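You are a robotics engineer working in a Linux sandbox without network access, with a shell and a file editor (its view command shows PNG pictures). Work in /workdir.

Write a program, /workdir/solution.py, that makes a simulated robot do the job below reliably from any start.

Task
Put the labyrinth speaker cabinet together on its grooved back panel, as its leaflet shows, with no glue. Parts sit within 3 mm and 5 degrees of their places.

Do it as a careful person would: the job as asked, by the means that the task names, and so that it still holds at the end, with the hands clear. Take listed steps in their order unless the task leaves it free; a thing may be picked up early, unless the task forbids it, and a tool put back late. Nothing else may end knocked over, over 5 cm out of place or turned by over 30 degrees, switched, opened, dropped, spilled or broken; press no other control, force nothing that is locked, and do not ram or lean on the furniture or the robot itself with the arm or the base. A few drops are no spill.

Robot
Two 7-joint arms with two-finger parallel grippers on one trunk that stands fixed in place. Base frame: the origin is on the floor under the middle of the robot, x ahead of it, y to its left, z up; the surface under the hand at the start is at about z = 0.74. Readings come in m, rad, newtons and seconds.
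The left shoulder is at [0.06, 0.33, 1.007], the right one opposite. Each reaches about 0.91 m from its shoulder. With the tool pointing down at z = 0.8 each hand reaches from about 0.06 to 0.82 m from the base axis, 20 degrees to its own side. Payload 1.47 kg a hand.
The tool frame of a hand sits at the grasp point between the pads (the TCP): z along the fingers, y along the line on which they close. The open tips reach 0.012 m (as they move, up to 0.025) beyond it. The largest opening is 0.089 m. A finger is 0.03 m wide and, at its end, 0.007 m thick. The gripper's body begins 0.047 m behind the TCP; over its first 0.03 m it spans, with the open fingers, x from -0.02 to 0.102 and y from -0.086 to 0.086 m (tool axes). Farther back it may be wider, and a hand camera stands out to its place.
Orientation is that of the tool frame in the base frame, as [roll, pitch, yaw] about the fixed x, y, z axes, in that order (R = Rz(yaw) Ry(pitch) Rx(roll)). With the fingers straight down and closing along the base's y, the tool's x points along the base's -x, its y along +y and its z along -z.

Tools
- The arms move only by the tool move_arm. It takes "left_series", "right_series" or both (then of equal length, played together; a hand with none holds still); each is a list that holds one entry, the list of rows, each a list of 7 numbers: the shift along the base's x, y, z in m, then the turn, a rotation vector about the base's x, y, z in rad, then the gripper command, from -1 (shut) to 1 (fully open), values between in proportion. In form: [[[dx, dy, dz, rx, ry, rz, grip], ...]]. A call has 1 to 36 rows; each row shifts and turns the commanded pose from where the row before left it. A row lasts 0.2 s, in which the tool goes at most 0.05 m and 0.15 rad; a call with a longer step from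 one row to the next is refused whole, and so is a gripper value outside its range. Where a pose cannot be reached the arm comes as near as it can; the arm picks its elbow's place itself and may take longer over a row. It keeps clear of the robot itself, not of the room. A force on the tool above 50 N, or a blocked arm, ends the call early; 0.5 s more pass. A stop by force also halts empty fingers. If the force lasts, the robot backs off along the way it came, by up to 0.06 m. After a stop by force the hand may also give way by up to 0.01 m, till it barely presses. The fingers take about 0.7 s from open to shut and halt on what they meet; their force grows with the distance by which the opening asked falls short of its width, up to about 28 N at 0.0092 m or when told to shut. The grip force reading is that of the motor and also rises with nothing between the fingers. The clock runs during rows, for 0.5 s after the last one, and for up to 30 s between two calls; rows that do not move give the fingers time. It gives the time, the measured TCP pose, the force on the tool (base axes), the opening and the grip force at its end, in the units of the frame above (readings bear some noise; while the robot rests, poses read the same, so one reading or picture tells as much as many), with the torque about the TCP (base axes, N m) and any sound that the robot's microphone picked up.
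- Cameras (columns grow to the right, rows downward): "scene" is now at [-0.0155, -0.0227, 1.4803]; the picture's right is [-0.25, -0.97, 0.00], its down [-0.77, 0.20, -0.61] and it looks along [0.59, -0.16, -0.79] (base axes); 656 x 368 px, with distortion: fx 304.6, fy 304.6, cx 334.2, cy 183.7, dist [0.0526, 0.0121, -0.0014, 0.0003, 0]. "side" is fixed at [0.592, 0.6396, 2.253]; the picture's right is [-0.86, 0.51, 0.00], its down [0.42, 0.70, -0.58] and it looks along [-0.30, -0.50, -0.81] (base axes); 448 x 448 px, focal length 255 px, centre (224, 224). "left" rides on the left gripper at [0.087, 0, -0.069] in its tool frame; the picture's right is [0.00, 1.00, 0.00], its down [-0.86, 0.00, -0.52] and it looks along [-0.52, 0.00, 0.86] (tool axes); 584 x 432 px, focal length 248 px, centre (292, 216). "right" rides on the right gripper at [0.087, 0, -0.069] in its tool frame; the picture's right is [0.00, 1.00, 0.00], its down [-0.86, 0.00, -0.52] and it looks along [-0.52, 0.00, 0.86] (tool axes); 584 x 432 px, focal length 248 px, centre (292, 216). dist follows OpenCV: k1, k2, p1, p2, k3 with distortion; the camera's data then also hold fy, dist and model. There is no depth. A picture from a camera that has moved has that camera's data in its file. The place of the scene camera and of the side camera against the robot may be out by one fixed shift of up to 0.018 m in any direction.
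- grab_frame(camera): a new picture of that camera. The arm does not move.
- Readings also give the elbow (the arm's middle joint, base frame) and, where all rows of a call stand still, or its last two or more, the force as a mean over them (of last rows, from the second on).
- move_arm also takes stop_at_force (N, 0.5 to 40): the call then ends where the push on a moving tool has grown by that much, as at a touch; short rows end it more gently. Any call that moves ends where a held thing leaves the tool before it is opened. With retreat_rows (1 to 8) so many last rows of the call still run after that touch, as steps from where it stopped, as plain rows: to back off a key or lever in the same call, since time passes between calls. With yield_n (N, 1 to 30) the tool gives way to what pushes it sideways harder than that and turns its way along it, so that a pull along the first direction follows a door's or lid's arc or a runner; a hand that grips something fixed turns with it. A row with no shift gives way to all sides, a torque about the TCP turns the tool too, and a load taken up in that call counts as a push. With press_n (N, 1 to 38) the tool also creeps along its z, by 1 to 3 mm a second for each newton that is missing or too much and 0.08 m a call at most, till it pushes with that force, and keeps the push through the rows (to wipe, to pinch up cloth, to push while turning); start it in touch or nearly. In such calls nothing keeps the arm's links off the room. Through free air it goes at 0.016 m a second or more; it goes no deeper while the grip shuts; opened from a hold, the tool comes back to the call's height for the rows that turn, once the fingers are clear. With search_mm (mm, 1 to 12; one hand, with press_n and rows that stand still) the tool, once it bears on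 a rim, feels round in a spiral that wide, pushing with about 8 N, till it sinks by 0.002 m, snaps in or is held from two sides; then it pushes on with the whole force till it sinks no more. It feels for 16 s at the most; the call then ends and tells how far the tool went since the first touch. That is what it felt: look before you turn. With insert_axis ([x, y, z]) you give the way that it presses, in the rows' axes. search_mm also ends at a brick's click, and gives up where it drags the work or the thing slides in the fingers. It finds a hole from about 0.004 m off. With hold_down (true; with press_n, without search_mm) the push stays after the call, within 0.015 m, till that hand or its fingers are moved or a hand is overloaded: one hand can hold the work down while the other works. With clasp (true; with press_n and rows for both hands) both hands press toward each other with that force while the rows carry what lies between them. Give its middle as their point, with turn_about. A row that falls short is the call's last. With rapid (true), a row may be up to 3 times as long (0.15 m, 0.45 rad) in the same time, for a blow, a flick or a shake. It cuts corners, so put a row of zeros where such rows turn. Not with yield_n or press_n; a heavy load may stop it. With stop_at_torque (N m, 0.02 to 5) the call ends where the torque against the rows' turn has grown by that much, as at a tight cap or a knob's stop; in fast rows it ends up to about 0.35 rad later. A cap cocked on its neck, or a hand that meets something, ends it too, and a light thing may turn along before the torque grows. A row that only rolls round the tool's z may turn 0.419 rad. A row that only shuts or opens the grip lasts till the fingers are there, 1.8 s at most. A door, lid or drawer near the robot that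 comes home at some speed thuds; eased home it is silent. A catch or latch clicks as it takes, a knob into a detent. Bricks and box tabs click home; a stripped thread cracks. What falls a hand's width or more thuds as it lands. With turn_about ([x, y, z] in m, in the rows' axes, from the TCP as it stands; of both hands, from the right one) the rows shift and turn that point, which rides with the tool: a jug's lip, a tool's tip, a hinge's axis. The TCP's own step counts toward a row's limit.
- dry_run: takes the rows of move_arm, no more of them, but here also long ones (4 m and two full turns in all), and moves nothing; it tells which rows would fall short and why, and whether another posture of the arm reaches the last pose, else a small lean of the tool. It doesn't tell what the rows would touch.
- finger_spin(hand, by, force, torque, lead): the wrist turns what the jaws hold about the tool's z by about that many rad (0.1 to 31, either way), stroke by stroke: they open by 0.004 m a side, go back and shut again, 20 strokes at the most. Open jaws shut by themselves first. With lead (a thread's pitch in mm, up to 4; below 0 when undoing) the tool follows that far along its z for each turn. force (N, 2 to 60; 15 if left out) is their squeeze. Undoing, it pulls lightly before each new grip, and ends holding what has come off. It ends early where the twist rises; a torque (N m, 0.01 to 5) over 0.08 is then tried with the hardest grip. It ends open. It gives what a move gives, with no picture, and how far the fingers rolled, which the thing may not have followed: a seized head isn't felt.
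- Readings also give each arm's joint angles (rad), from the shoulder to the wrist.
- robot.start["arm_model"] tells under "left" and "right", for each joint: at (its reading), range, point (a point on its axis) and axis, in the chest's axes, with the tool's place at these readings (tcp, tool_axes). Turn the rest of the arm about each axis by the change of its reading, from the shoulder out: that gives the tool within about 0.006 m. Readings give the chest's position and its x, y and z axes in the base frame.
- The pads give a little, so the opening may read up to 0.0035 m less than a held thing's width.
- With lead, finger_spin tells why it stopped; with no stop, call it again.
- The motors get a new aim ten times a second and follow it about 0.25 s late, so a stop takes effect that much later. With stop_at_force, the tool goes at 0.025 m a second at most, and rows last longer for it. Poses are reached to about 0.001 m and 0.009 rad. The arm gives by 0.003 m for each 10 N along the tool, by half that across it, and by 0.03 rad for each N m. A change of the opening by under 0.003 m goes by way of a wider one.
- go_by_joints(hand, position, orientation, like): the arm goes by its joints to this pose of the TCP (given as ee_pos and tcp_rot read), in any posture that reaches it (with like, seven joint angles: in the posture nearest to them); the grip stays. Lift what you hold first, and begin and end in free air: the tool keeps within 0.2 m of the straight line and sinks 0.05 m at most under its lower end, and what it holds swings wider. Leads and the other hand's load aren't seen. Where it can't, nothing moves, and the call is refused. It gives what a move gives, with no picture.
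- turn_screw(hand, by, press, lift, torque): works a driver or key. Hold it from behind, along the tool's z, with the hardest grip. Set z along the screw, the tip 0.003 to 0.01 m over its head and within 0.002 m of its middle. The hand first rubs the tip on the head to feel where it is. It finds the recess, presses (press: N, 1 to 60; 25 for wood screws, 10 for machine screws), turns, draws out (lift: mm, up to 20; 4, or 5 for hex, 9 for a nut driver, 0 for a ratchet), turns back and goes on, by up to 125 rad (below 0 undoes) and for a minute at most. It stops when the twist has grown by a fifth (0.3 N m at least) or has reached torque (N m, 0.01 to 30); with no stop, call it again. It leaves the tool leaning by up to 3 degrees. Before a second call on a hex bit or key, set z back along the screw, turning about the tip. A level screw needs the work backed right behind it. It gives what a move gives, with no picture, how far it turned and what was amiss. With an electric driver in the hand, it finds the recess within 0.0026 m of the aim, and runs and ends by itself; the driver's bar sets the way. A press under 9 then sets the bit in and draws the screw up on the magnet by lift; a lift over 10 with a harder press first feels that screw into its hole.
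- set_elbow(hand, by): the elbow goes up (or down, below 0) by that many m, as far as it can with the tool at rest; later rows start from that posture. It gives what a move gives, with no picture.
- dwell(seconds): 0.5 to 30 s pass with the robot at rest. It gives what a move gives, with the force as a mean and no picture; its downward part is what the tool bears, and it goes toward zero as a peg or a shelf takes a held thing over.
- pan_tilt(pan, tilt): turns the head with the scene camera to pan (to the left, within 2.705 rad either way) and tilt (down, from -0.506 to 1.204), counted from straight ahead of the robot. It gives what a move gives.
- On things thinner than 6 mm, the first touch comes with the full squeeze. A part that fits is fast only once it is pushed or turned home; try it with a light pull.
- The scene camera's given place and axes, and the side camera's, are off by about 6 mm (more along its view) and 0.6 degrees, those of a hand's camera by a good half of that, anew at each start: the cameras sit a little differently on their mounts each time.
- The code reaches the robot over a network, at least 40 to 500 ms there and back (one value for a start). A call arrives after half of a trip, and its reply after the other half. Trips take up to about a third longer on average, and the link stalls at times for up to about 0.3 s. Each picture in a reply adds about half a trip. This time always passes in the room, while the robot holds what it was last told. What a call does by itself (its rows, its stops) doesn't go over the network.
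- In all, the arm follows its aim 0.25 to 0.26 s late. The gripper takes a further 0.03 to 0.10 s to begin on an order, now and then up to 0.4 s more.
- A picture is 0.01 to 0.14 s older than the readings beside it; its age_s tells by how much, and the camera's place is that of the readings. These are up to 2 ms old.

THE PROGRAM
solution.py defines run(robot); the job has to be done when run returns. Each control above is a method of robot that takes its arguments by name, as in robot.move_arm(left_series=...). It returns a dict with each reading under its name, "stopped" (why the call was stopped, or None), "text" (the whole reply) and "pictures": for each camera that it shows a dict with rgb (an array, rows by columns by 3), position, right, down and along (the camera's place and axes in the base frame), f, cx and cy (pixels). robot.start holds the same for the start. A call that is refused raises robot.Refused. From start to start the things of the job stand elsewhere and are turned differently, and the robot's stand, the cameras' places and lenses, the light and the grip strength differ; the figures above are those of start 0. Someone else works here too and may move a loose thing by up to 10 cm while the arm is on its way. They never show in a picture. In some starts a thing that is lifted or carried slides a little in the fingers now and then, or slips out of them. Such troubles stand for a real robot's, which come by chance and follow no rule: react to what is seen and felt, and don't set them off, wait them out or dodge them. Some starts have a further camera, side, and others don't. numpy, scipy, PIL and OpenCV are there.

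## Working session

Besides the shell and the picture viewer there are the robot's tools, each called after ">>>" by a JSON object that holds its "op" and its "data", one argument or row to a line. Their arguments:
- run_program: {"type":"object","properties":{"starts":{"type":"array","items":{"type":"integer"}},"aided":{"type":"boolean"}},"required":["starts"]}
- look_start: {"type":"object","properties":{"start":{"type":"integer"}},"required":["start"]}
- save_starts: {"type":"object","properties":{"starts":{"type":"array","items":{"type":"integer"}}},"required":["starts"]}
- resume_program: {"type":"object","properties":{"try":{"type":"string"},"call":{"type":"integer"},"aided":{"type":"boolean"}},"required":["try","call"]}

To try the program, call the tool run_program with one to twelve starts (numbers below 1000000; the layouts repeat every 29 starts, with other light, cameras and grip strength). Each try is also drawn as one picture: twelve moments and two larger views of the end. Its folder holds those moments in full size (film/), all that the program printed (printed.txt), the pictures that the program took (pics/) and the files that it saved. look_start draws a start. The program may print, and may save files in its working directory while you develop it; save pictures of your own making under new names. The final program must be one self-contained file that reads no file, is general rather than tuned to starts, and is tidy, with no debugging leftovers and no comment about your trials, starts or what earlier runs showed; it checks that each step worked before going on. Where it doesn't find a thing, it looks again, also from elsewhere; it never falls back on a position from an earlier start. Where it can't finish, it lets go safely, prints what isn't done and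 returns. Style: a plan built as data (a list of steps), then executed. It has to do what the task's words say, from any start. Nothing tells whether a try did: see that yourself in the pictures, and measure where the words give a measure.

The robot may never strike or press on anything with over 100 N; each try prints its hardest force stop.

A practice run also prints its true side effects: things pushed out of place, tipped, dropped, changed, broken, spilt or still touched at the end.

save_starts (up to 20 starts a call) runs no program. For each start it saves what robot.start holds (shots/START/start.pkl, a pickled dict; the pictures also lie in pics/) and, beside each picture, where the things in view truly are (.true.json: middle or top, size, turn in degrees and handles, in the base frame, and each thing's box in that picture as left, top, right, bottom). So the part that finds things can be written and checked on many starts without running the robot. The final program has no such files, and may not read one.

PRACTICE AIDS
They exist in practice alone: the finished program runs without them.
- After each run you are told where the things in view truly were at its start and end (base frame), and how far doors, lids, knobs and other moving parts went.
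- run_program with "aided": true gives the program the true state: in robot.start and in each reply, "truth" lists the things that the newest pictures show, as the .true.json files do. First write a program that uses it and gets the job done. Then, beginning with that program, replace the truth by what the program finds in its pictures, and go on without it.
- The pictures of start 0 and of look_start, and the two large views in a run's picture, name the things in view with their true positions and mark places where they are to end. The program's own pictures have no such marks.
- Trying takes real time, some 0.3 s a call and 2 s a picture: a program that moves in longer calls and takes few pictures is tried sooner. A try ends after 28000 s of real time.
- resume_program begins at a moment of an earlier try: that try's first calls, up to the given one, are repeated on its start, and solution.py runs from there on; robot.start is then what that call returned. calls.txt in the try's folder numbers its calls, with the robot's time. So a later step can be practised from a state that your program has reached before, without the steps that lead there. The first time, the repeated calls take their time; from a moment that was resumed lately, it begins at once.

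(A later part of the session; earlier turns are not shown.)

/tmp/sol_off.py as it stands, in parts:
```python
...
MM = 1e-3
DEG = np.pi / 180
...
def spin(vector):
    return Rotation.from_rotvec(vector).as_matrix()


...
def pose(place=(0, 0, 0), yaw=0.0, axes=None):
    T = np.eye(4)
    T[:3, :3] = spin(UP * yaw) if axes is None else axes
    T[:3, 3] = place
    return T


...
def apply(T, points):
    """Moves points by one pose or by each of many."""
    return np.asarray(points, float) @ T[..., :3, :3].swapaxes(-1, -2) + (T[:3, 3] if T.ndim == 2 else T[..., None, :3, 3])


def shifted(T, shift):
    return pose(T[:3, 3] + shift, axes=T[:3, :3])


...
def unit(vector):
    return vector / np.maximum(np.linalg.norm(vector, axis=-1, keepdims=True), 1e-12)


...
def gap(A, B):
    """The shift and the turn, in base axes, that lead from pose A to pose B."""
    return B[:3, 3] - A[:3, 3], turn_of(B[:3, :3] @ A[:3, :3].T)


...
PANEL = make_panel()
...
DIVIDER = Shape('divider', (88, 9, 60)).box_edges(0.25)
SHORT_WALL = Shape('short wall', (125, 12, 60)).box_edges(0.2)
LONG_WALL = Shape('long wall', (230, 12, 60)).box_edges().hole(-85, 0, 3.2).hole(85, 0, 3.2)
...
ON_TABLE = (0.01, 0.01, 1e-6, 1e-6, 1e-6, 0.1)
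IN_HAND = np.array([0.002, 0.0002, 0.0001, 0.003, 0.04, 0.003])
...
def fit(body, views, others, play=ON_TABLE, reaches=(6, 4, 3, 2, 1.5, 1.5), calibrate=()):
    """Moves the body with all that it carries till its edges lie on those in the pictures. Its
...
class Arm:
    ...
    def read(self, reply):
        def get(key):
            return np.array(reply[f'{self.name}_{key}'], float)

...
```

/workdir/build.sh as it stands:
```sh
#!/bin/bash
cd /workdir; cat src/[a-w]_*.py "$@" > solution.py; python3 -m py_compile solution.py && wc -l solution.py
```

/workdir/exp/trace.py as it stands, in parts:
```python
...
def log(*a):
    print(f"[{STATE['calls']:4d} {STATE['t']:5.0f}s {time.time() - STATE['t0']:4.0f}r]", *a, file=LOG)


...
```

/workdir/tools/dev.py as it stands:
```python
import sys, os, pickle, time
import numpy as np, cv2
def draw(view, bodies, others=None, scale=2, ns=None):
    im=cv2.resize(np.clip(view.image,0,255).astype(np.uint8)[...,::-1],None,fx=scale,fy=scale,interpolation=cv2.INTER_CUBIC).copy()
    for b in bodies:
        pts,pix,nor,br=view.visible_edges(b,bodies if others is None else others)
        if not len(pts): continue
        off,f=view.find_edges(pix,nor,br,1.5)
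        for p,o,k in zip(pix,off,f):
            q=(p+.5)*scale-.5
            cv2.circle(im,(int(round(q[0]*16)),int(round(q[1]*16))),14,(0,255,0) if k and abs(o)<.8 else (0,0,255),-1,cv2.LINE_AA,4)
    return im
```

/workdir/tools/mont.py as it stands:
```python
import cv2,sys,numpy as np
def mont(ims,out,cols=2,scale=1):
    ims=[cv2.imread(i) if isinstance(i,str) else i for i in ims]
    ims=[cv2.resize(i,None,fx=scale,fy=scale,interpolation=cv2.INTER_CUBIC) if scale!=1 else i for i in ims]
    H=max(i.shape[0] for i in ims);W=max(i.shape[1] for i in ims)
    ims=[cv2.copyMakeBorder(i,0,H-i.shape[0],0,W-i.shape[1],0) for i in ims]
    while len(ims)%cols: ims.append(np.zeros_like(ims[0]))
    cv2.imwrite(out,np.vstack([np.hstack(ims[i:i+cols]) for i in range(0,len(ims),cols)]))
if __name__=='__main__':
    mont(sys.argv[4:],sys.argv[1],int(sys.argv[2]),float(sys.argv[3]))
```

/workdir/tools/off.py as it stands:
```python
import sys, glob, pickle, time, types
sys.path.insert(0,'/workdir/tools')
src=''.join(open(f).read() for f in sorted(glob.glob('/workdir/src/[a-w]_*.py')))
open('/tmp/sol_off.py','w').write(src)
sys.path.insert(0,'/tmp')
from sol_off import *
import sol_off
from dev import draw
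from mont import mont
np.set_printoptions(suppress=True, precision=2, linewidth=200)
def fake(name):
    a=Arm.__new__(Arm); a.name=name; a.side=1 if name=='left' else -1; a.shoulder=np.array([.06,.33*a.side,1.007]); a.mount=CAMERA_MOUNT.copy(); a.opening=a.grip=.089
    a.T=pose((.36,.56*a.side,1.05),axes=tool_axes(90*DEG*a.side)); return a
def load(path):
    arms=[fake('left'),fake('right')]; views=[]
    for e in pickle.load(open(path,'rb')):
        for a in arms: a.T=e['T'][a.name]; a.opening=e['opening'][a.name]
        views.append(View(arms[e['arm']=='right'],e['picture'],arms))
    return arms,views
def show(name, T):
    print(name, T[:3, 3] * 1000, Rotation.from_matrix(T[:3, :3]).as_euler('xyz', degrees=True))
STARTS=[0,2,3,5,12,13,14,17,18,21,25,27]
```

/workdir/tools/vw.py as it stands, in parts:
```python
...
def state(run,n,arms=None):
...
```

```bash
cd /workdir; cat tools/ev.sh tools/lg.sh; sed -n 1,60p tools/vw.py; grep -n "third divider" -A45 runs/028_start41/log.txt | cut -c1-230 | head -70
```

```text
#!/bin/bash
# ev.sh run from to [width] : events between two call numbers
grep -E "STEP|DROPPED|RECOVER|LOSE|FALLEN|DIG|ASIDE|DRAG|GIVEUP|sighted|hand over|set down|Error|REFUSED" /workdir/runs/$1/log.txt | sed -E 's/ +/ /g; s/ [0-9]+s [0-9]+r\]/]/; s/\[ /[/g; s/-0\. /0 /g; s/-0\.\]/0]/g; s/from \[[^]]*\] \[[^]]*\] //; s/RECOVER //' | awk -v a=${2:-0} -v b=${3:-99999} '{n=substr($1,2)+0} n<a||n>b{next} /STEP/{s=$0;next} /LOSE/&&last~/Astray/{next} {if(s&&substr(s,index(s,"STEP"))!=p){print s;p=substr(s,index(s,"STEP"))};s="";print;last=$0}' | cut -c1-${4:-190}
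#!/bin/bash
# lg.sh run n : last n lines before the traceback
sed '/Traceback/,$d' /workdir/runs/$1/log.txt | tail -${2:-14} | sed -E 's/ +/ /g; s/stopped in row ([0-9]+) \((left|right) hand\): the force on the tool changed[^]]*/touch r\1/; s/-0\. /0 /g; s/-0\.\]/0]/g' | cut -c1-200
"""vw.py run n1 n2 ... : overlays of logged views (state of the next view, i.e. after the fits)"""
import sys, os; sys.path.insert(0,'/workdir/tools')
from off import *
SHAPES = {s.name: s for s in (PANEL, BAFFLE, DIVIDER, SHORT_WALL, LONG_WALL, DAMPER, DOWEL, BLOCK, RACK, REST)}
def state(run,n,arms=None):
    d=pickle.load(open(f'/workdir/runs/{run}/v/{n:03d}.pkl','rb'))
    arms=arms or [fake('left'),fake('right')]
    for a in arms:
        e=d['arms'][a.name]; a.mount,a.cast,a.grip,a.T,a.opening=e['mount'],e['cast'],e['grip'],e['T'],e['opening']; a.load=None
    B=[Body(SHAPES[k],T) for k,T,_ in d['bodies']]
    for x,(_,_,c) in zip(B,d['bodies']): x.carrier=None if c is None else arms[c=='right'] if isinstance(c,str) else B[c]
    arm=arms[d['arm']=='right']; C=d['tools'][arm.name]@CAMERA_MOUNT
    p=dict(rgb=cv2.imread(f'/workdir/runs/{run}/v/{n:03d}.png')[...,::-1],f=d['f'],cx=d['centre'][0]+.5,cy=d['centre'][1]+.5,right=C[:3,0],down=C[:3,1],along=C[:3,2])
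    v=View(arm,p,arms); v.n=n
    return v,B,arms
if __name__=='__main__':
    ims=[]; run=None
    for a in sys.argv[1:]:
        if 'start' in a: run=a; continue
        raw=a.endswith('r'); v,B,_=state(run,int(a.rstrip('r')))
        ims.append(draw(v,[] if raw else B,scale=1.5 if len(sys.argv)<7 else 1.1))
    mont(ims,'/workdir/view/m0.png',2 if len(sys.argv)<7 else 3)


def bench_of(run, name=None):
    path = sorted(glob.glob(f'/workdir/runs/{run}/state_*.pkl'))[-1] if name is None else f'/workdir/runs/{run}/{name}'
    d=pickle.load(open(path,'rb')); b=Bench.__new__(Bench); b.arms=[fake('left'),fake('right')]
    for a in b.arms:
        e=d['arms'][a.name]; a.mount,a.cast,a.grip,a.T,a.opening,a.joints=e['mount'],e['cast'],e['grip'],e['T'],e['opening'],e['joints']; a.load=None; a.aim=a.T
    b.bodies=[Body(SHAPES[k],T) for k,T,_ in d['bodies']]
    for x,(_,_,c) in zip(b.bodies,d['bodies']): x.carrier=None if c is None else b.arms[c=='right'] if isinstance(c,str) else b.bodies[c]
    for x in b.bodies:
        if x.carrier and getattr(x.carrier,'shape',0) is PANEL: x.play=Dropping.play if x.shape is DAMPER else SEATED
    b.panel=next(x for x in b.bodies if x.shape is PANEL); b.missing=[]; b.failed_grasps=[]; b.false_finds=[]
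    b.clutter=Clutter.__new__(Clutter); b.clutter.depth=d['clutter']
    return b
46:[ 107   230s  302r] STEP third divider
47-[ 107   230s  303r]  pick divider left at [613.2 176.4 778. ] [  0.   -0.  -81.6] grasp [29.   0.  28.8] [180. -15. 180.] spare 0.18 wrist -1.21
48-[ 110   236s  307r]   fit rack v[25] r5 sup 0.98/816 moved [-0.2  0.1 -0. ] [-0. -0.  0.] -> [652.6 182.3 750. ] [  0.   -0.  -81.6]
49-[ 110   236s  307r]   fit divider v[25] r5 sup 0.94/72 moved [-0.2 -0.2 -0. ] [-0. -0.  0.] 
50-[ 117   248s  315r]   holds 8.8 F [-0.2 -0.2 -0.2] q [ 0.1  0.5  0.1  1.9  0.3  0.7 -1.5]
51-[ 118   250s  318r]  move enter 0 value 0.2
52-[ 121   255s  324r]   hold divider v[26] moved [1.1 0.2 4.3] [0.1 0.3 0. ]  sup 0.86
53-[ 121   255s  324r]   fit back panel v[26] r5 sup 0.96/864 moved [ 0.2 -0.2 -0. ] [ 0. -0.  0.] -> [ 500.3 -189.4  747.5] [-0.  -0.  17.6]
54-[ 125   261s  330r]   hold divider v[27] moved [ 3.4 -0.   0. ] [-0.  1.  0.]  sup 0.81
55-[ 125   261s  330r]   fit back panel v[27] r5 sup 0.76/670 moved [-0.4  0.  -0. ] [-0.   0.   0.1] -> [ 499.9 -189.4  747.5] [-0.  -0.  17.8]
56-[ 128   266s  334r]     move_arm left {'stop_at_force': 1.5} [-2.4  5.   2.1] [-12.3   0.2   0.3] F [ 0.2 -0.5  0.6] op 8.8 ['stopped in row 3 (left hand): the force on the tool changed by as much'] 
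57-[ 129   271s  340r]     move_arm left {'press_n': 4} [-0.8 -0.5  1.7] [ 0. -0. -0.] F [-0.4 -0.   3.6] op 8.8 [] 
58-[ 130   274s  343r]     move_arm left {'press_n': 9} [-2.7 -0.7  0.9] [-0.1  0.2 -0.1] F [-1.5  0.7  7.7] op 8.8 [] 
59-[ 130   274s  343r]   leave [-2.7 -0.7  0.9] [-0.1  0.2 -0.1] q [ 0.6  0.8  0.1  1.4  0.   0.7 -0.5]
60-[ 134   280s  348r]   fit back panel v[28] r5 sup 0.95/927 moved [ 0.2 -0.2  0. ] [ 0.  -0.  -0.2] -> [ 500.1 -189.6  747.5] [-0.  -0.  17.6]
61-[ 134   280s  348r]   fit divider v[28] r5 sup 0.67/72 moved [-0.2 -0.1  0. ] [ 0.  -0.  -0.1] 
62-[ 134   280s  348r]   SEATED [-0.1  0.2  0. ] [-0.  -0.  -0.1]
63-[ 134   280s  348r] STEP first damper
64-[ 134   280s  348r]  pick damper right at [516.6   8.3 763. ] [-0.  -0.  53.6] grasp [ 0.   0.  14.6] [180.   0. 180.] spare 0.156 wrist -0.2
65-[ 139   293s  354r]   fit damper v[29] r5 sup 0.99/74 moved [ 0.  -0.4 -0. ] [-0.   0.  -0.2] -> [516.6   7.9 763. ] [   0.     0.  -126.6]
66-[ 143   300s  358r]   holds 46.1 F [-0.1 -0.2  0.2] q [ 0.2  0.6  0.5  1.8 -0.4  0.8 -0. ]
67-[ 144   302s  359r]  move enter 0 value 0.1
68-[ 147   307s  363r]   hold damper v[30] moved [0.2 0.1 0. ] [ 0.  -0.2  0. ]  sup 0.98
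69-[ 147   307s  363r]   fit back panel v[30] r5 sup 0.90/646 moved [ 0.1 -0.2 -0. ] [0.  0.  0.1] -> [ 500.2 -189.8  747.5] [-0.  -0.  17.7]
70-[ 150   310s  367r]   hold damper v[31] moved [ 0.1  0.  -0. ] [-0.   0.3  0. ]  sup 0.92
71-[ 150   310s  367r]   fit back panel v[31] r5 sup 0.88/604 moved [ 0.1  0.1 -0. ] [-0.  0. -0.] -> [ 500.2 -189.7  747.5] [-0.  -0.  17.7]
72-[ 156   322s  377r]     move_arm right {'stop_at_force': 4} [-0.4  0.7 -0.2] [-0.2 -0.2 -0.1] F [ 0.1 -0.4  0. ] op 46.1 ['stopped in row 16 (right hand): the force on the tool changed by as mu'] 
73-[ 156   322s  377r]   leave [-0.4  0.7 -0.2] [-0.2 -0.2 -0.1] q [-0.1  0.3  0.5  2.3 -0.2  0.6  0.1]
74-[ 160   327s  381r]   fit back panel v[32] r5 sup 0.89/796 moved [-0.3 -0.   0. ] [-0.  0.  0.] -> [ 499.9 -189.7  747.5] [-0.  -0.  17.7]
75-[ 160   327s  381r]   fit damper v[32] r5 sup 1.00/33 moved [-0.1  0.4 -0. ] [ 0.  -0.   0.1] 
76-[ 160   327s  381r]   SEATED [-0.1  0.4 -0. ] [ 0.  -0.   0.1]
77-[ 160   327s  381r] STEP second damper
78-[ 160   327s  381r]  pick damper right at [698.3 -64.3 763. ] [  0.    0.  -50.6] grasp [ 0.   0.  14.6] [180.   0. 180.] spare 0.033 wrist -1.76
79-[ 163   334s  385r]   fit damper v[33] r5 sup 1.00/74 moved [ 0.1  0.1 -0. ] [-0.  -0.  -0.1] -> [698.4 -64.2 763. ] [  0.    0.  -50.7]
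80-[ 167   342s  389r]   holds 46.2 F [-0.1  0.3  0.1] q [ 0.1  1.1  0.6  1.  -0.5  1.1 -1.6]
81-[ 168   344s  390r]  move enter 0 value 0.3
82-[ 171   350s  397r]   hold damper v[34] moved [0.  0.1 0. ] [ 0.  -0.4  0. ]  sup 0.87
83-[ 171   350s  397r]   fit back panel v[34] r5 sup 0.83/516 moved [ 0.5  0.2 -0. ] [ 0.  0. -0.] -> [ 500.4 -189.5  747.5] [ 0.  -0.  17.7]
84-[ 174   354s  401r]   hold damper v[35] moved [0.2 0.1 0. ] [ 0.1  0.6 -0. ]  sup 0.87
85-[ 174   354s  401r]   fit back panel v[35] r5 sup 0.82/478 moved [0. 0. 0.] [ 0. -0.  0.] -> [ 500.4 -189.4  747.5] [ 0.  -0.  17.7]
86-[ 180   365s  413r]     move_arm right {'stop_at_force': 4} [-0.6  0.6 -0.1] [ 0.2 -0.1 -0.2] F [-0.3 -0.6 -0.2] op 46.2 ['stopped in row 16 (right hand): the force on the tool changed by as mu'] 
87-[ 180   365s  413r]   leave [-0.6  0.6 -0.1] [ 0.2 -0.1 -0.2] q [-0.1  0.4  0.4  2.1 -0.2  0.7  0.2]
88-[ 184   371s  417r]   fit back panel v[36] r5 sup 0.84/711 moved [-0.1 -0.2  0. ] [-0. -0.  0.] -> [ 500.3 -189.6  747.5] [ 0.  -0.  17.7]
89-[ 184   371s  417r]   fit damper v[36] r5 sup 0.97/33 moved [-0.1  0.5 -0. ] [-0. -0. -0.] 
90-[ 184   371s  417r]   SEATED [-0.1  0.5 -0. ] [-0. -0. -0.]
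91-[ 184   371s  417r] STEP first short wall
```

```bash
cd /workdir; grep -n "second long wall" -A45 runs/028_start37/log.txt | cut -c1-230 | head -50
```

```text
154:[ 308   531s  580r] STEP second long wall
155-[ 308   531s  580r]  pick long wall left at [748.5 251.3 778. ] [  0.    0.  -92.7] grasp [12.   0.  29.2] [180.   0.   0.] spare 0.031 wrist 1.72
156-[ 311   538s  586r]   fit rack v[53] r5 sup 0.92/486 moved [ 0.2 -0.2 -0. ] [0. 0. 0.] -> [628.8 256.8 750. ] [  0.    0.  -92.7]
157-[ 311   538s  586r]   fit long wall v[53] r5 sup 0.99/198 moved [-0.1  0.  -0. ] [0. 0. 0.] 
158-[ 315   545s  591r]   holds 12.0 F [ 0.2 -0.1  0.1] q [ 0.2  1.  -0.2  1.   0.2  1.1  1.5]
159-[ 316   546s  593r]  move enter 0 value 0.3
160-[ 319   554s  602r]   hold long wall v[54] moved [-0.4 -0.1  0. ] [-0.  -0.4 -0.1]  sup 0.94
161-[ 319   554s  602r]   fit back panel v[54] r5 sup 0.83/788 moved [-0.1  0.1 -0. ] [ 0.  -0.  -0.2] -> [544.7  19.3 747.5] [  0.   -0.  121.9]
162-[ 323   558s  607r]   hold long wall v[55] moved [-0.1 -0.   0. ] [-0.  -0.1  0. ]  sup 0.96
163-[ 323   558s  607r]   fit back panel v[55] r5 sup 0.81/659 moved [ 0.1 -0.1 -0. ] [0. 0. 0.] -> [544.8  19.2 747.5] [  0.   -0.  121.9]
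164-[ 334   570s  622r]     move_arm left {'stop_at_force': 1.5} [-1.3  5.1  6.9] [-12.1   1.1   0. ] F [-1.9 -1.  -0.4] op 12.0 ['stopped in row 3 (left hand): the force on the tool changed by as much'] 
165-[ 335   574s  630r]     move_arm left {'press_n': 4} [-0.2  0.2 -0.1] [ 0.1 -0.1 -0. ] F [-0.9  2.4  3. ] op 12.0 [] 
166-[ 336   577s  635r]     move_arm left {'press_n': 9} [-0.4  0.  -0.3] [-0.   0.   0.1] F [-2.5  3.3  7.4] op 12.0 [] 
167-[ 336   577s  635r]   leave [-0.4  0.  -0.3] [-0.   0.   0.1] q [ 0.4  0.5  0.3  1.9 -0.2  0.8 -0.2]
168-[ 340   582s  641r]   fit back panel v[56] r5 sup 0.84/1031 moved [ 0.2 -0.4 -0. ] [ 0.  -0.   0.1] -> [545.   18.8 747.5] [  0.  -0. 122.]
169-[ 340   582s  641r]   fit long wall v[56] r5 sup 0.98/198 moved [-0.1  0.  -0. ] [ 0.   0.1 -0. ] 
170-[ 340   582s  641r]   SEATED [-0.1  0.  -0. ] [ 0.   0.1 -0. ]
171-[ 340   582s  641r]  pick dowel right at [ 747.2 -107.5  764. ] [  0.    0.  -83.7] grasp [ 3.8  0.  26.8] [180. -12. 180.] spare 0.053 wrist -0.25
172-[ 345   592s  650r]   fit dowel block v[57] r5 sup 0.87/263 moved [0. 0. 0.] [-0.  0. -0.] -> [ 753.1 -161.2  750. ] [  0.   -0.  -83.7]
173-[ 352   602s  657r]   holds 6.0 F [-0.  -0.   0.2] q [ 0.2  0.9  0.2  1.2 -0.1  0.8 -0.3]
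174-[ 353   604s  659r]  move enter 1 value 0.4
175-[ 356   609s  665r]     move_arm right {} [536.2 -25.3 875.2] [-162.5   -2.1   36. ] F [-0.2  0.1 -0.1] op 20.1 ['heard: thud'] 
176-[ 356   609s  665r]   LOSE dowel [531.6 -18.8 849.7] [ -17.7   -9.3 -140.3]
177-[ 365   623s  677r] CASE 0 [58, 59, 60] [531.6 -18.8 849.7] [ -17.7   -9.3 -140.3] [([0.539, -0.028, 0.758], -144.0, 90)]
178-[ 371   629s  682r]  pick dowel right at [ 751.2 -143.3  764. ] [  0.   -0.  -83.7] grasp [ 3.8  0.  26.8] [180. -12. 180.] spare 0.059 wrist -0.3
179-[ 374   633s  686r]   fit dowel block v[63] r5 sup 0.88/285 moved [0. 0. 0.] [-0.   0.   0.2] -> [ 753.2 -161.2  750. ] [ -0.   -0.  -83.5]
180-[ 381   642s  694r]   holds 5.9 F [0.1 0.2 0.1] q [ 0.1  0.9  0.2  1.3 -0.1  0.8 -0.3]
181-[ 382   644s  696r]  move enter 1 value 0.5
182-[ 385   650s  703r]     move_arm right {} [561.6 129.5 871.4] [-177.2   -1.6   36.2] F [-0.1  0.   0. ] op 20.0 ['heard: thud'] 
183-[ 385   650s  703r]   LOSE dowel [559.2 129.4 844.1] [ 2.9 10.7 36.8]
184-[ 396   670s  718r] CASE 1 [64, 65, 66] [559.2 129.4 844.1] [ 2.9 10.7 36.8] [([0.66, 0.122, 0.743], 71.0, 90)]
185-[ 402   676s  725r]  pick dowel right at [ 755.2 -179.1  764. ] [ -0.   -0.  -83.5] grasp [ 3.8  0.  26.8] [180. -12. 180.] spare 0.062 wrist -0.36
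186-[ 407   685s  732r]   fit dowel block v[69] r5 sup 0.86/253 moved [-0.3 -0.7  0. ] [-0.   0.   0.2] -> [ 752.9 -161.9  750. ] [ -0.   -0.  -83.3]
187-[ 414   694s  740r]   holds 5.8 F [-0.  -0.1 -0.1] q [ 0.1  0.9  0.1  1.3  0.   0.8 -0.5]
188-[ 415   696s  742r]  move enter 1 value 0.0
189-[ 418   701s  747r]   LOSE dowel [593.4 -36.2 849.4] [  -7.5   -6.8 -142.3]
190-[ 427   715s  759r] CASE 2 [70, 71, 72] [593.4 -36.2 849.4] [  -7.5   -6.8 -142.3] [([0.592, -0.033, 0.77], -86.0, 0)]
191-[ 433   725s  768r]  pick dowel right at [ 759.2 -215.5  764. ] [ -0.   -0.  -83.3] grasp [ 3.8  0.  26.8] [180. -12. 180.] spare 0.064 wrist -0.42
192-[ 436   730s  772r]   fit dowel block v[75] r5 sup 0.88/224 moved [-0.8 -0.4  0. ] [ 0.   0.  -0.4] -> [ 752.1 -162.3  750. ] [ -0.   -0.  -83.8]
193-[ 442   739s  778r]   holds 6.0 F [ 0.1  0.  -0.2] q [ 0.1  0.9  0.1  1.3  0.   0.8 -0.5]
194-[ 443   740s  780r]  move enter 1 value 0.0
195-[ 446   745s  784r]   LOSE dowel [ 748.3 -215.9  850.4] [   6.1  -11.4 -144.6]
196-[ 455   761s  796r] CASE 3 [76, 77, 78] [ 748.3 -215.9  850.4] [   6.1  -11.4 -144.6] [([0.766, -0.2, 0.763], 160.0, 90)]
197-[ 463   774s  806r] END
```

```bash
cd /workdir; grep -n "first long wall" -A24 runs/028_start37/log.txt | cut -c1-230 | head -24; python3 tools/vw.py 028_start41 27 28 028_start37 51 52
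```

```text
137:[ 278   481s  533r] STEP first long wall
138-[ 278   481s  533r]  pick long wall left at [708.5 253.  778. ] [ -0.    0.  -92.8] grasp [ 0.   0.  29.2] [180.   0. 180.] spare 0.07 wrist 1.74
139-[ 281   490s  539r]   fit rack v[49] r5 sup 0.88/604 moved [ 0.1  0.1 -0. ] [ 0. -0.  0.] -> [628.6 257.  750. ] [  0.    0.  -92.7]
140-[ 281   490s  539r]   fit long wall v[49] r5 sup 0.99/189 moved [-0.1 -0.  -0. ] [0. 0. 0.] 
141-[ 285   496s  543r]   holds 12.0 F [0.  0.2 0.3] q [ 0.2  0.8 -0.2  1.3  0.1  1.   1.6]
142-[ 286   498s  545r]  move enter 0 value 0.0
143-[ 289   505s  553r]   hold long wall v[50] moved [-0.4 -0.1  0. ] [-0.  -0.2 -0. ]  sup 0.99
144-[ 289   505s  553r]   fit back panel v[50] r5 sup 0.98/695 moved [-0.  -0.1  0. ] [-0.  0. -0.] -> [545.   19.5 747.5] [  0.   -0.  121.9]
145-[ 293   508s  557r]   hold long wall v[51] moved [ 0. -0.  0.] [-0.   0.1  0. ]  sup 0.99
146-[ 293   508s  557r]   fit back panel v[51] r5 sup 0.91/638 moved [-0.1  0.1 -0. ] [-0.  0.  0.] -> [544.9  19.6 747.5] [  0.  -0. 122.]
147-[ 302   518s  566r]     move_arm left {'stop_at_force': 1.5} [-0.6  4.2  8.7] [-11.9   0.9   0.1] F [ 0.6  1.3 -1. ] op 12.0 ['stopped in row 3 (left hand): the force on the tool changed by as much'] 
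148-[ 303   523s  571r]     move_arm left {'press_n': 4} [1.  0.2 2.9] [-0.  -0.6  0.1] F [-2.1 -1.3  2.9] op 12.0 [] 
149-[ 304   525s  575r]     move_arm left {'press_n': 9} [1.2 0.3 2.8] [-0.  -0.6  0.1] F [-4.4  0.2  7.4] op 12.0 [] 
150-[ 304   525s  575r]   leave [1.2 0.3 2.8] [-0.  -0.6  0.1] q [ 0.2  0.7  0.3  1.6 -0.2  0.9 -0.4]
151-[ 308   531s  580r]   fit back panel v[52] r5 sup 0.86/893 moved [-0.2 -0.4  0. ] [-0.   0.   0.1] -> [544.8  19.2 747.5] [  0.  -0. 122.]
152-[ 308   531s  580r]   fit long wall v[52] r5 sup 0.98/189 moved [ 0.2 -0.3  0. ] [0.  0.1 0.1] 
153-[ 308   531s  580r]   SEATED [-0.2  0.3  0. ] [-0.  -0.1  0.1]
154-[ 308   531s  580r] STEP second long wall
155-[ 308   531s  580r]  pick long wall left at [748.5 251.3 778. ] [  0.    0.  -92.7] grasp [12.   0.  29.2] [180.   0.   0.] spare 0.031 wrist 1.72
156-[ 311   538s  586r]   fit rack v[53] r5 sup 0.92/486 moved [ 0.2 -0.2 -0. ] [0. 0. 0.] -> [628.8 256.8 750. ] [  0.    0.  -92.7]
157-[ 311   538s  586r]   fit long wall v[53] r5 sup 0.99/198 moved [-0.1  0.  -0. ] [0. 0. 0.] 
158-[ 315   545s  591r]   holds 12.0 F [ 0.2 -0.1  0.1] q [ 0.2  1.  -0.2  1.   0.2  1.1  1.5]
159-[ 316   546s  593r]  move enter 0 value 0.3
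160-[ 319   554s  602r]   hold long wall v[54] moved [-0.4 -0.1  0. ] [-0.  -0.4 -0.1]  sup 0.94
```

View /workdir/view/m0.png

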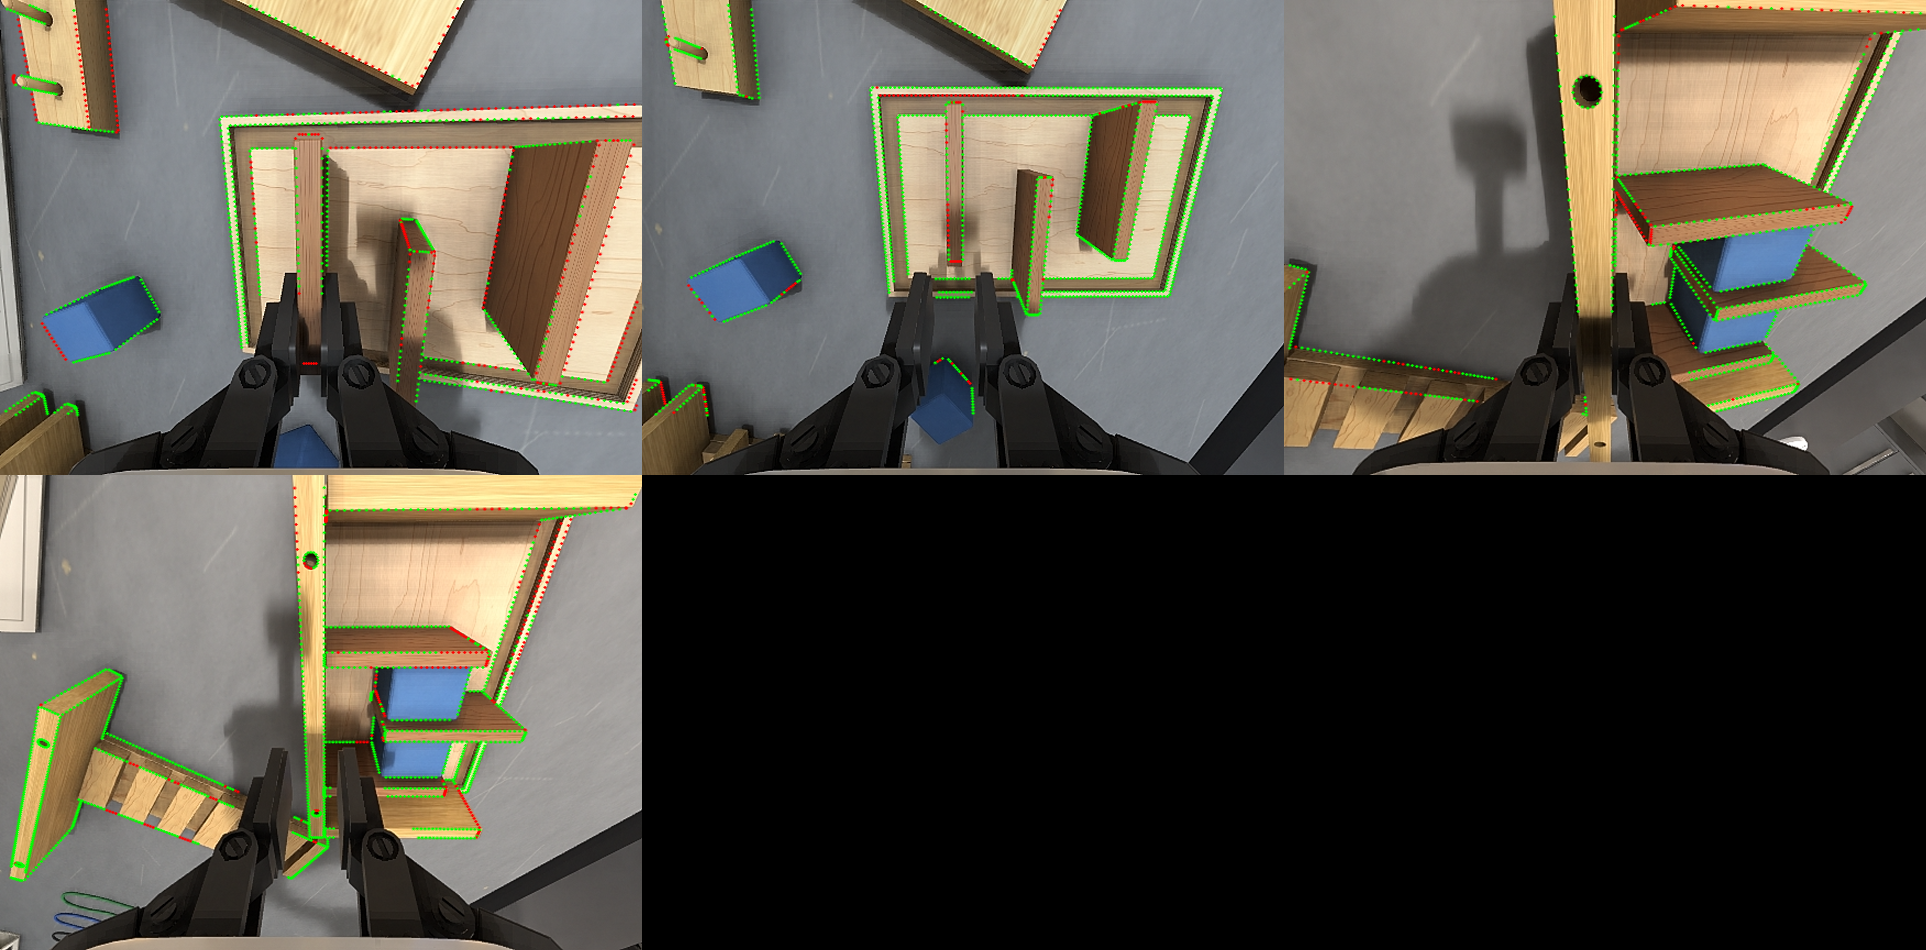

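```bash
cd /workdir; ./build.sh; cat tools/off.py | head -40; cat > exp/h1.py <<'E'
import sys; sys.path.insert(0,'/workdir/tools')
from vw import *
run='028_start41'
v,B,arms=state(run,26); p=[b for b in B if isinstance(b.carrier,Arm)][0]; T0=p.T.copy()
ims=[]
for n in (26,27):
    v,B,arms=state(run,n); p=[b for b in B if isinstance(b.carrier,Arm)][0]
    downhill = unit(-p.carrier.T[2, :3] * (1, 0, 1))
    for slide in np.r_[0,3:10:1.5]*MM:
        p.T=start=shifted(T0,downhill*slide)
        r=fit(p,[v],B,IN_HAND,(8,5,3,2,1.5,1.5))
        print(n,slide*1e3,r,[x.round(1) for x in (gap(T0,p.T)[0]*1e3,gap(T0,p.T)[1]/DEG)])
        if slide in (0,0.0045): ims.append(draw(v,[p],scale=3)[200:1100,600:1150])
mont(ims,'/workdir/view/m0.png',4)
E
python3 exp/h1.py
```

```text
2014 solution.py
import sys, glob, pickle, time, types
sys.path.insert(0,'/workdir/tools')
src=''.join(open(f).read() for f in sorted(glob.glob('/workdir/src/[a-w]_*.py')))
open('/tmp/sol_off.py','w').write(src)
sys.path.insert(0,'/tmp')
from sol_off import *
import sol_off
from dev import draw
from mont import mont
np.set_printoptions(suppress=True, precision=2, linewidth=200)
def fake(name):
    a=Arm.__new__(Arm); a.name=name; a.side=1 if name=='left' else -1; a.shoulder=np.array([.06,.33*a.side,1.007]); a.mount=CAMERA_MOUNT.copy(); a.opening=a.grip=.089
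    a.T=pose((.36,.56*a.side,1.05),axes=tool_axes(90*DEG*a.side)); return a
def load(path):
    arms=[fake('left'),fake('right')]; views=[]
    for e in pickle.load(open(path,'rb')):
        for a in arms: a.T=e['T'][a.name]; a.opening=e['opening'][a.name]
        views.append(View(arms[e['arm']=='right'],e['picture'],arms))
    return arms,views
def show(name, T):
    print(name, T[:3, 3] * 1000, Rotation.from_matrix(T[:3, :3]).as_euler('xyz', degrees=True))
STARTS=[0,2,3,5,12,13,14,17,18,21,25,27]
26 0.0 Fit(count=50, support=np.float64(0.68), merit=np.float64(0.5839039674120285)) [array([ 0.7, -0. , -0. ]), array([-0. , -2.2,  0. ])]
26 3.0 Fit(count=51, support=np.float64(0.7450980392156863), merit=np.float64(0.654211701351277)) [array([0.9, 0.2, 2.9]), array([ 0.1, -0.5,  0. ])]
26 4.500000000000001 Fit(count=51, support=np.float64(0.8235294117647058), merit=np.float64(0.7068975512297445)) [array([1.1, 0.2, 4.3]), array([0.1, 0.3, 0. ])]
26 6.0 Fit(count=51, support=np.float64(0.8627450980392157), merit=np.float64(0.6312856224443254)) [array([0. , 0.1, 5.8]), array([ 0. , -1.4,  0. ])]
26 7.5 Fit(count=51, support=np.float64(0.8823529411764706), merit=np.float64(0.6239442277279593)) [array([1.3, 0.1, 7.3]), array([0. , 1.8, 0. ])]
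26 9.000000000000002 Fit(count=50, support=np.float64(0.54), merit=np.float64(0.4558246521744461)) [array([-0.1,  0. ,  8.7]), array([ 0. , -0.5, -0. ])]
27 0.0 Fit(count=51, support=np.float64(0.9215686274509803), merit=np.float64(0.6816204838696228)) [array([ 0.1,  0. , -0. ]), array([0. , 0.4, 0. ])]
27 3.0 Fit(count=51, support=np.float64(0.5686274509803921), merit=np.float64(0.5223352191262098)) [array([-0.8,  0.1,  2.9]), array([ 0. , -0.1,  0. ])]
27 4.500000000000001 Fit(count=49, support=np.float64(0.8163265306122449), merit=np.float64(0.7268109718323372)) [array([-0.8,  0.1,  4.4]), array([0. , 0.5, 0. ])]
27 6.0 Fit(count=49, support=np.float64(0.8367346938775511), merit=np.float64(0.6777512749205652)) [array([-1. ,  0.1,  5.9]), array([0. , 0.8, 0. ])]
27 7.5 Fit(count=49, support=np.float64(0.8775510204081632), merit=np.float64(0.6938053617881452)) [array([-0.1,  0.1,  7.3]), array([0. , 3.1, 0. ])]
27 9.000000000000002 Fit(count=48, support=np.float64(0.7916666666666666), merit=np.float64(0.551700884343808)) [array([-1.4, -0. ,  8.7]), array([ 0.,  1., -0.])]
```

View /workdir/view/m0.png

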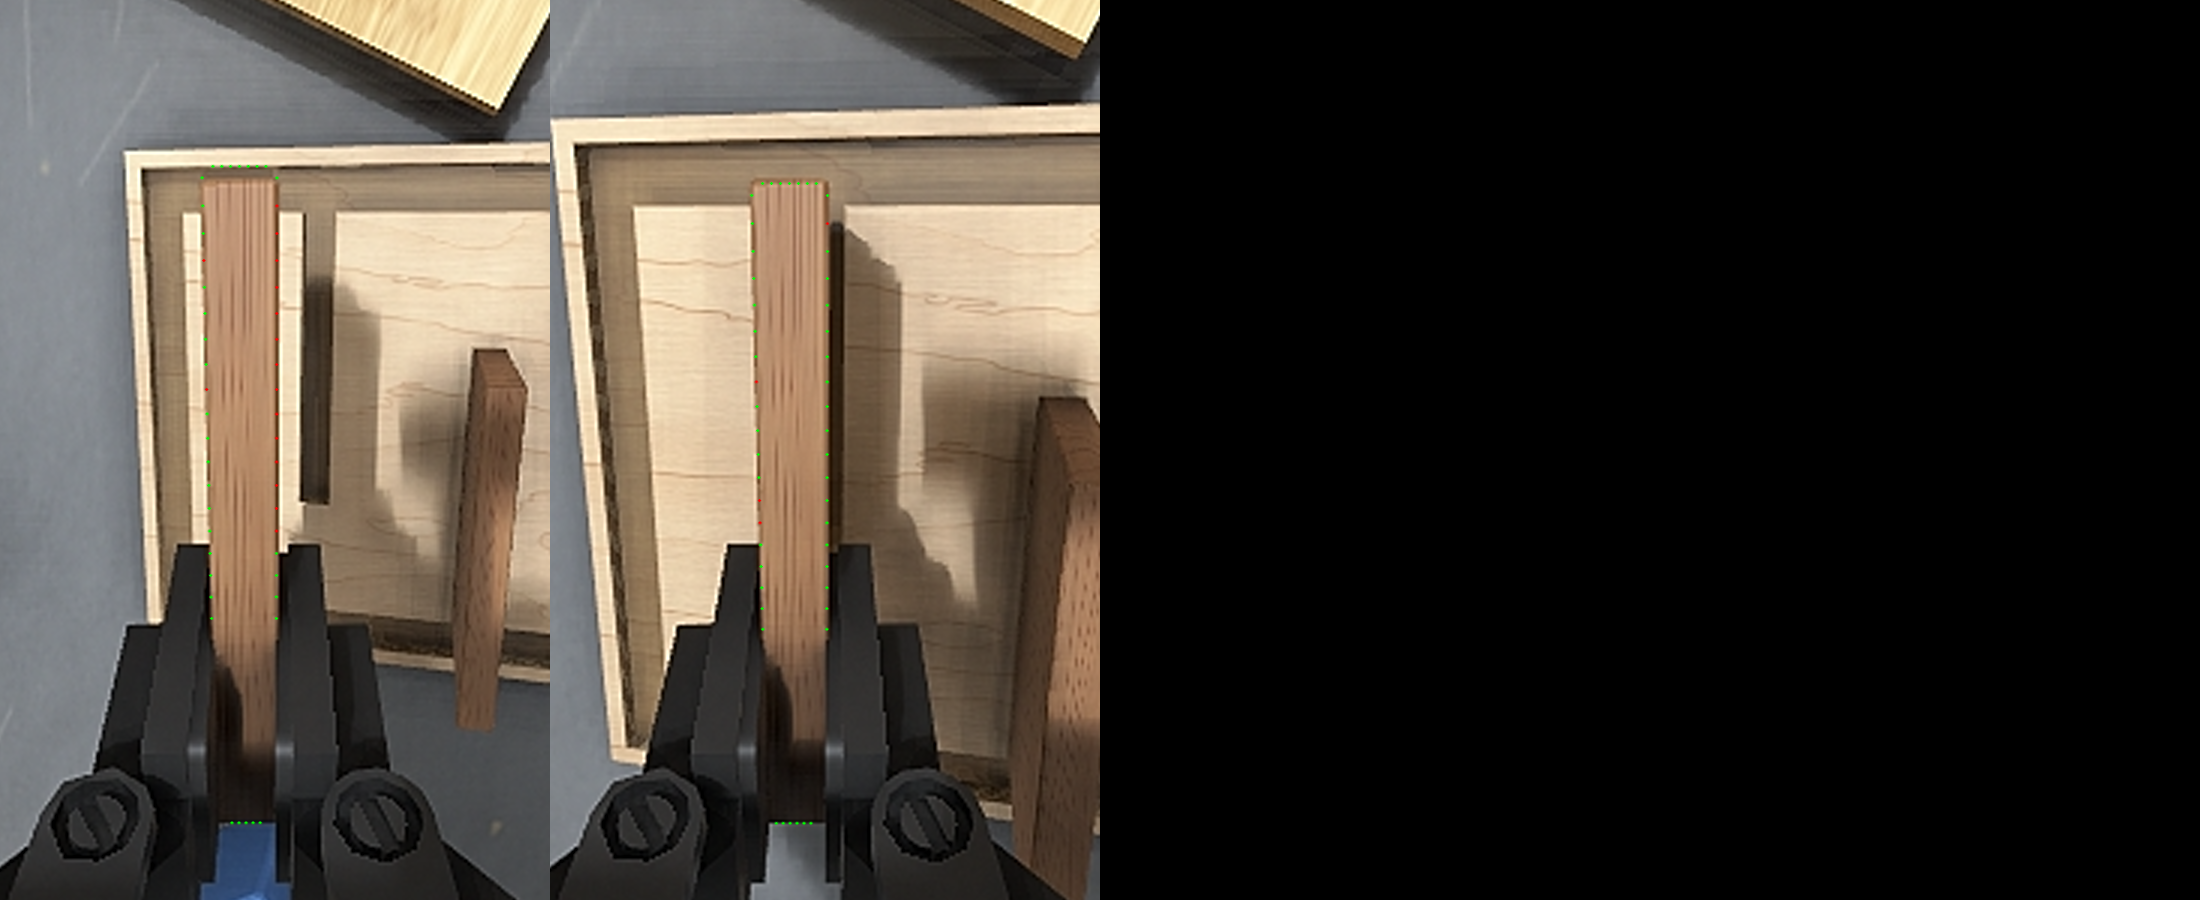

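```bash
cd /workdir; cat > exp/s1.py <<'E'
import glob,re,numpy as np
out={}
for f in sorted(glob.glob('runs/02[0-9]_*/log.txt')+glob.glob('runs/01[6-9]_*/log.txt')):
    step=None
    for l in open(f):
        if 'STEP' in l: step=l.split('STEP')[1].strip()
        if ' leave ' in l and step:
            v=[float(x) for x in re.findall(r'-?\d+\.\d*',l.split('leave')[1].split('q')[0])]
            out.setdefault(step.split(' ',1)[-1],[]).append(v+[f[5:17]])
for k,v in out.items():
    a=np.array([x[:6] for x in v]); h={'divider':44,'short wall':62,'long wall':115}.get(k)
    if not h: continue
    top=a[:,2]+np.abs(a[:,4])*np.pi/180*h
    print(k,len(a),'z',np.percentile(a[:,2],[0,10,50,90,97,100]).round(1),'top',np.percentile(top,[0,10,50,90,97,100]).round(1),[(v[i][6],a[i,2]) for i in np.argsort(-top)[:4]])
E
python3 exp/s1.py
```

```text
divider 60 z [-0.5 -0.3 -0.1  0.2  0.6  0.9] top [-0.4 -0.2  0.   0.3  0.6  1.1] [('028_start41/', np.float64(0.9)), ('021_start31/', np.float64(0.6)), ('021_start30/', np.float64(0.6)), ('025_start39/', np.float64(0.4))]
short wall 39 z [-0.6 -0.3 -0.1  0.1  0.2  0.5] top [-0.5 -0.2  0.   0.4  0.5  0.9] [('021_start31/', np.float64(0.5)), ('028_start41/', np.float64(0.2)), ('025_start38/', np.float64(-0.1)), ('021_start34/', np.float64(-0.1))]
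long wall 36 z [-3.3 -0.4  0.   0.7  2.5  2.8] top [-2.3 -0.2  0.1  0.9  3.1  4. ] [('028_start37/', np.float64(2.8)), ('021_start29/', np.float64(2.5)), ('021_start29/', np.float64(2.5)), ('021_start31/', np.float64(1.0))]
```

```bash
cd /workdir; cat > exp/h2.py <<'E'
import sys,re; sys.path.insert(0,'/workdir/tools')
from vw import *
play=np.array([0.001,0.0005,0.002,0.01,0.02,0.004])
for run in sys.argv[1:]:
    L=open(f'/workdir/runs/{run}/log.txt').read()
    sets=[eval(m) for m in re.findall(r'(?:audit|CASE \d) (\[[\d, ]+\])',L)]
    for ns in sets[-2:-1] if '021' in run else sets[:2]:
        v0,B,arms=state(run,ns[0]); views=[v0]+[state(run,n,arms)[0] for n in ns[1:]]
        panel=[b for b in B if b.shape is PANEL][0]
        fit(panel,views,B,ON_TABLE,(3,2,1.5))
        out=[]
        for b in B:
            if b.carrier is panel and b.shape in (DIVIDER,SHORT_WALL,LONG_WALL):
                T=b.T; r=fit(b,views,B,play,(5,3,2,1.5,1.5)); z=apply(b.T,b.shape.corners[1::2])[:,2]*1e3-61.5; b.T=T
                out.append(f'{z.min():.1f}..{z.max():.1f}({r.support:.2f})')
        print(run,ns[0],' '.join(out))
E
python3 exp/h2.py 021_start{29,30,31,32,33,34,35,36} 028_start{41,37,42}
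```

```text
021_start29 146 0.6..1.3(0.92) 0.1..0.9(0.91) 1.0..1.3(0.85) 0.1..1.3(0.88) 1.1..1.4(0.89) -0.5..0.1(0.99) -0.4..-0.0(0.96)
021_start30 84 0.2..1.0(0.91) 1.0..1.2(0.98) 1.0..1.1(0.88) -0.1..-0.0(0.95) -0.0..0.7(0.99) -0.1..0.2(0.95) -0.1..-0.0(0.93)
021_start31 105 -0.0..0.6(0.84) 0.6..0.6(0.83) -0.2..0.8(0.84) -0.4..-0.3(0.92) 1.3..1.5(0.92) -0.9..-0.6(1.00) -0.2..5.8(0.80)
021_start32 65 1.1..1.3(0.89) 0.7..0.9(0.85) 0.6..1.1(0.91) 0.3..0.9(0.87) -0.1..-0.0(0.93) -0.2..0.2(0.96) -0.2..-0.1(1.00)
021_start33 66 -0.5..-0.2(0.64) 0.3..0.4(0.90) -0.1..0.2(0.89) 0.1..0.6(0.94) -0.4..-0.1(0.90) -0.5..-0.4(0.98) -0.2..-0.1(1.00)
021_start34 67 1.1..1.4(0.87) 0.6..1.0(0.83) 0.4..0.7(0.84) 0.2..0.3(0.85) 0.4..0.8(0.91) 0.1..0.7(0.97) 0.0..0.4(0.99)
021_start35 72 0.0..1.5(0.95) 1.4..2.4(0.85) 1.3..2.3(0.98) 0.2..0.5(0.95) 0.7..1.2(0.97) 0.4..0.8(0.95) 0.1..0.9(0.99)
021_start36 65 -0.4..-0.3(0.84) -0.0..0.4(0.87) 0.4..0.7(0.90) -0.4..-0.2(0.92) -0.6..-0.6(0.86) -0.3..-0.2(1.00) -0.5..-0.1(0.86)
028_start41 58 0.3..0.3(0.72) 0.0..0.1(0.83) 1.4..2.1(0.58) -0.1..0.2(0.80) -0.6..-0.1(0.83) -0.3..0.2(0.94) -0.3..0.0(0.97)
028_start41 64 0.4..0.6(0.91) 1.0..1.1(0.86) 1.7..2.6(0.65) -0.5..-0.2(0.89) 0.7..1.0(0.91) -0.2..-0.1(0.91) 0.0..0.3(0.95)
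028_start37 58 0.5..0.7(0.87) 0.6..0.9(0.95) 0.6..0.7(0.87) 0.2..0.5(0.93) 0.1..0.2(0.98) 0.1..5.9(0.99) 0.1..0.2(1.00)
028_start37 64 -0.3..-0.1(0.97) -0.3..-0.2(0.91) -0.2..0.3(0.94) -0.1..-0.0(0.97) -0.5..-0.2(0.92) -0.2..5.8(0.96) -0.5..0.0(1.00)
028_start42 56 0.8..1.4(0.83) 0.4..0.8(0.87) 0.9..1.2(0.82) -0.6..-0.3(0.93) -0.1..0.1(0.89) -0.7..-0.2(0.99) -0.4..-0.1(0.99)
028_start42 62 0.4..0.7(0.89) 0.2..0.5(0.89) 0.4..0.7(0.87) -0.4..-0.0(0.96) 1.0..1.2(0.96) -0.7..-0.1(0.92) -0.6..-0.3(1.00)
```

```bash
cd /workdir; cat > exp/h2.py <<'E'
import sys,re; sys.path.insert(0,'/workdir/tools')
from vw import *
play=np.array([0.002,0.002,0.0003,0.004,0.004,0.006])
for run in sys.argv[1:]:
    L=open(f'/workdir/runs/{run}/log.txt').read()
    sets=[eval(m) for m in re.findall(r'(?:audit|CASE \d) (\[[\d, ]+\])',L)]
    for ns in sets[-2:-1] if '021' in run else sets[:2]:
        v0,B,arms=state(run,ns[0]); views=[v0]+[state(run,n,arms)[0] for n in ns[1:]]
        panel=[b for b in B if b.shape is PANEL][0]
        fit(panel,views,B,ON_TABLE,(3,2,1.5))
        out=[]
        for b in B:
            if b.carrier is panel and b.shape in (DIVIDER,SHORT_WALL,LONG_WALL):
                T=b.T; m=[]
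                for a,c in ((0,0),(1,0),(0,1),(1,1)):
                    b.T=T@pose((0,0,3*MM*(a+c)),axes=spin((0,(a-c)*3*MM/b.shape.half[0],0)))
                    m.append(fit(b,views,B,play,(4,3,2,1.5,1.5)).merit)
                b.T=T
                out.append(f'{m[0]:.2f}{max(m[1:])-m[0]:+.2f}')
        print(run,ns[0],' '.join(out))
E
python3 exp/h2.py 021_start{29,30,31,32,33,34,35,36} 028_start{41,37,42}; tools/ev.sh 021_start31 | tail -12
```

```text
021_start29 146 0.80-0.10 0.79-0.05 0.71-0.04 0.77-0.07 0.81-0.04 0.93-0.20 0.90-0.22
021_start30 84 0.74-0.08 0.84-0.10 0.80-0.05 0.86-0.02 0.88-0.11 0.82-0.15 0.83-0.02
021_start31 105 0.77-0.19 0.66-0.09 0.74-0.18 0.82-0.24 0.76-0.08 0.86-0.26 0.54+0.16
021_start32 65 0.76-0.03 0.74+0.01 0.76-0.02 0.78-0.09 0.84-0.11 0.91-0.21 0.95-0.20
021_start33 66 0.59-0.12 0.77-0.08 0.73-0.02 0.87-0.22 0.85-0.09 0.92-0.25 0.96-0.20
021_start34 67 0.70-0.01 0.75-0.05 0.76-0.09 0.80-0.06 0.87-0.17 0.90-0.18 0.93-0.18
021_start35 72 0.79-0.17 0.73-0.14 0.73-0.18 0.81-0.16 0.86-0.10 0.84-0.16 0.91-0.17
021_start36 65 0.74-0.16 0.79-0.14 0.75-0.13 0.84-0.17 0.77-0.17 0.95-0.22 0.82-0.16
028_start41 58 0.60-0.04 0.67-0.07 0.49+0.12 0.66-0.10 0.69-0.08 0.76-0.16 0.82-0.18
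028_start41 64 0.78-0.17 0.66-0.16 0.48+0.22 0.74-0.15 0.74-0.11 0.78-0.18 0.86-0.08
028_start37 58 0.76-0.07 0.81-0.07 0.84-0.08 0.88-0.24 0.90-0.19 0.67+0.25 0.95-0.21
028_start37 64 0.83-0.28 0.83-0.30 0.77-0.12 0.91-0.40 0.85-0.15 0.70+0.19 0.96-0.09
028_start42 56 0.77-0.16 0.70-0.06 0.72-0.11 0.79-0.17 0.83-0.14 0.87-0.23 0.89-0.19
028_start42 62 0.78-0.19 0.80-0.20 0.77-0.14 0.84-0.13 0.87-0.10 0.84-0.23 0.93-0.23
[434] STEP third dowel
[516] Trouble the back panel does not take the dowel
[554] Astray the dowel is not in its hole
[563] FALLEN dowel v[81, 82, 83] -> False 21s False
[572] FALLEN dowel v[84, 85, 86] -> False 19s False
[595] FALLEN dowel v[87, 88, 89, 90, 91, 92] -> [858.6 -99.7 755.3] [-7.8 -8.8 169.6] 161s Fit(count=174, support=np.float64(0.4885057471264368), merit=np.float64(0.41714887102771664))
[595] Trouble the dowel cannot be held in any useful way
[604] Trouble the dowel cannot be held in any useful way
[614] Trouble the dowel cannot be held in any useful way
[623] Trouble the dowel cannot be held in any useful way
[632] Trouble the dowel cannot be held in any useful way
[641] Trouble the dowel cannot be held in any useful way
```

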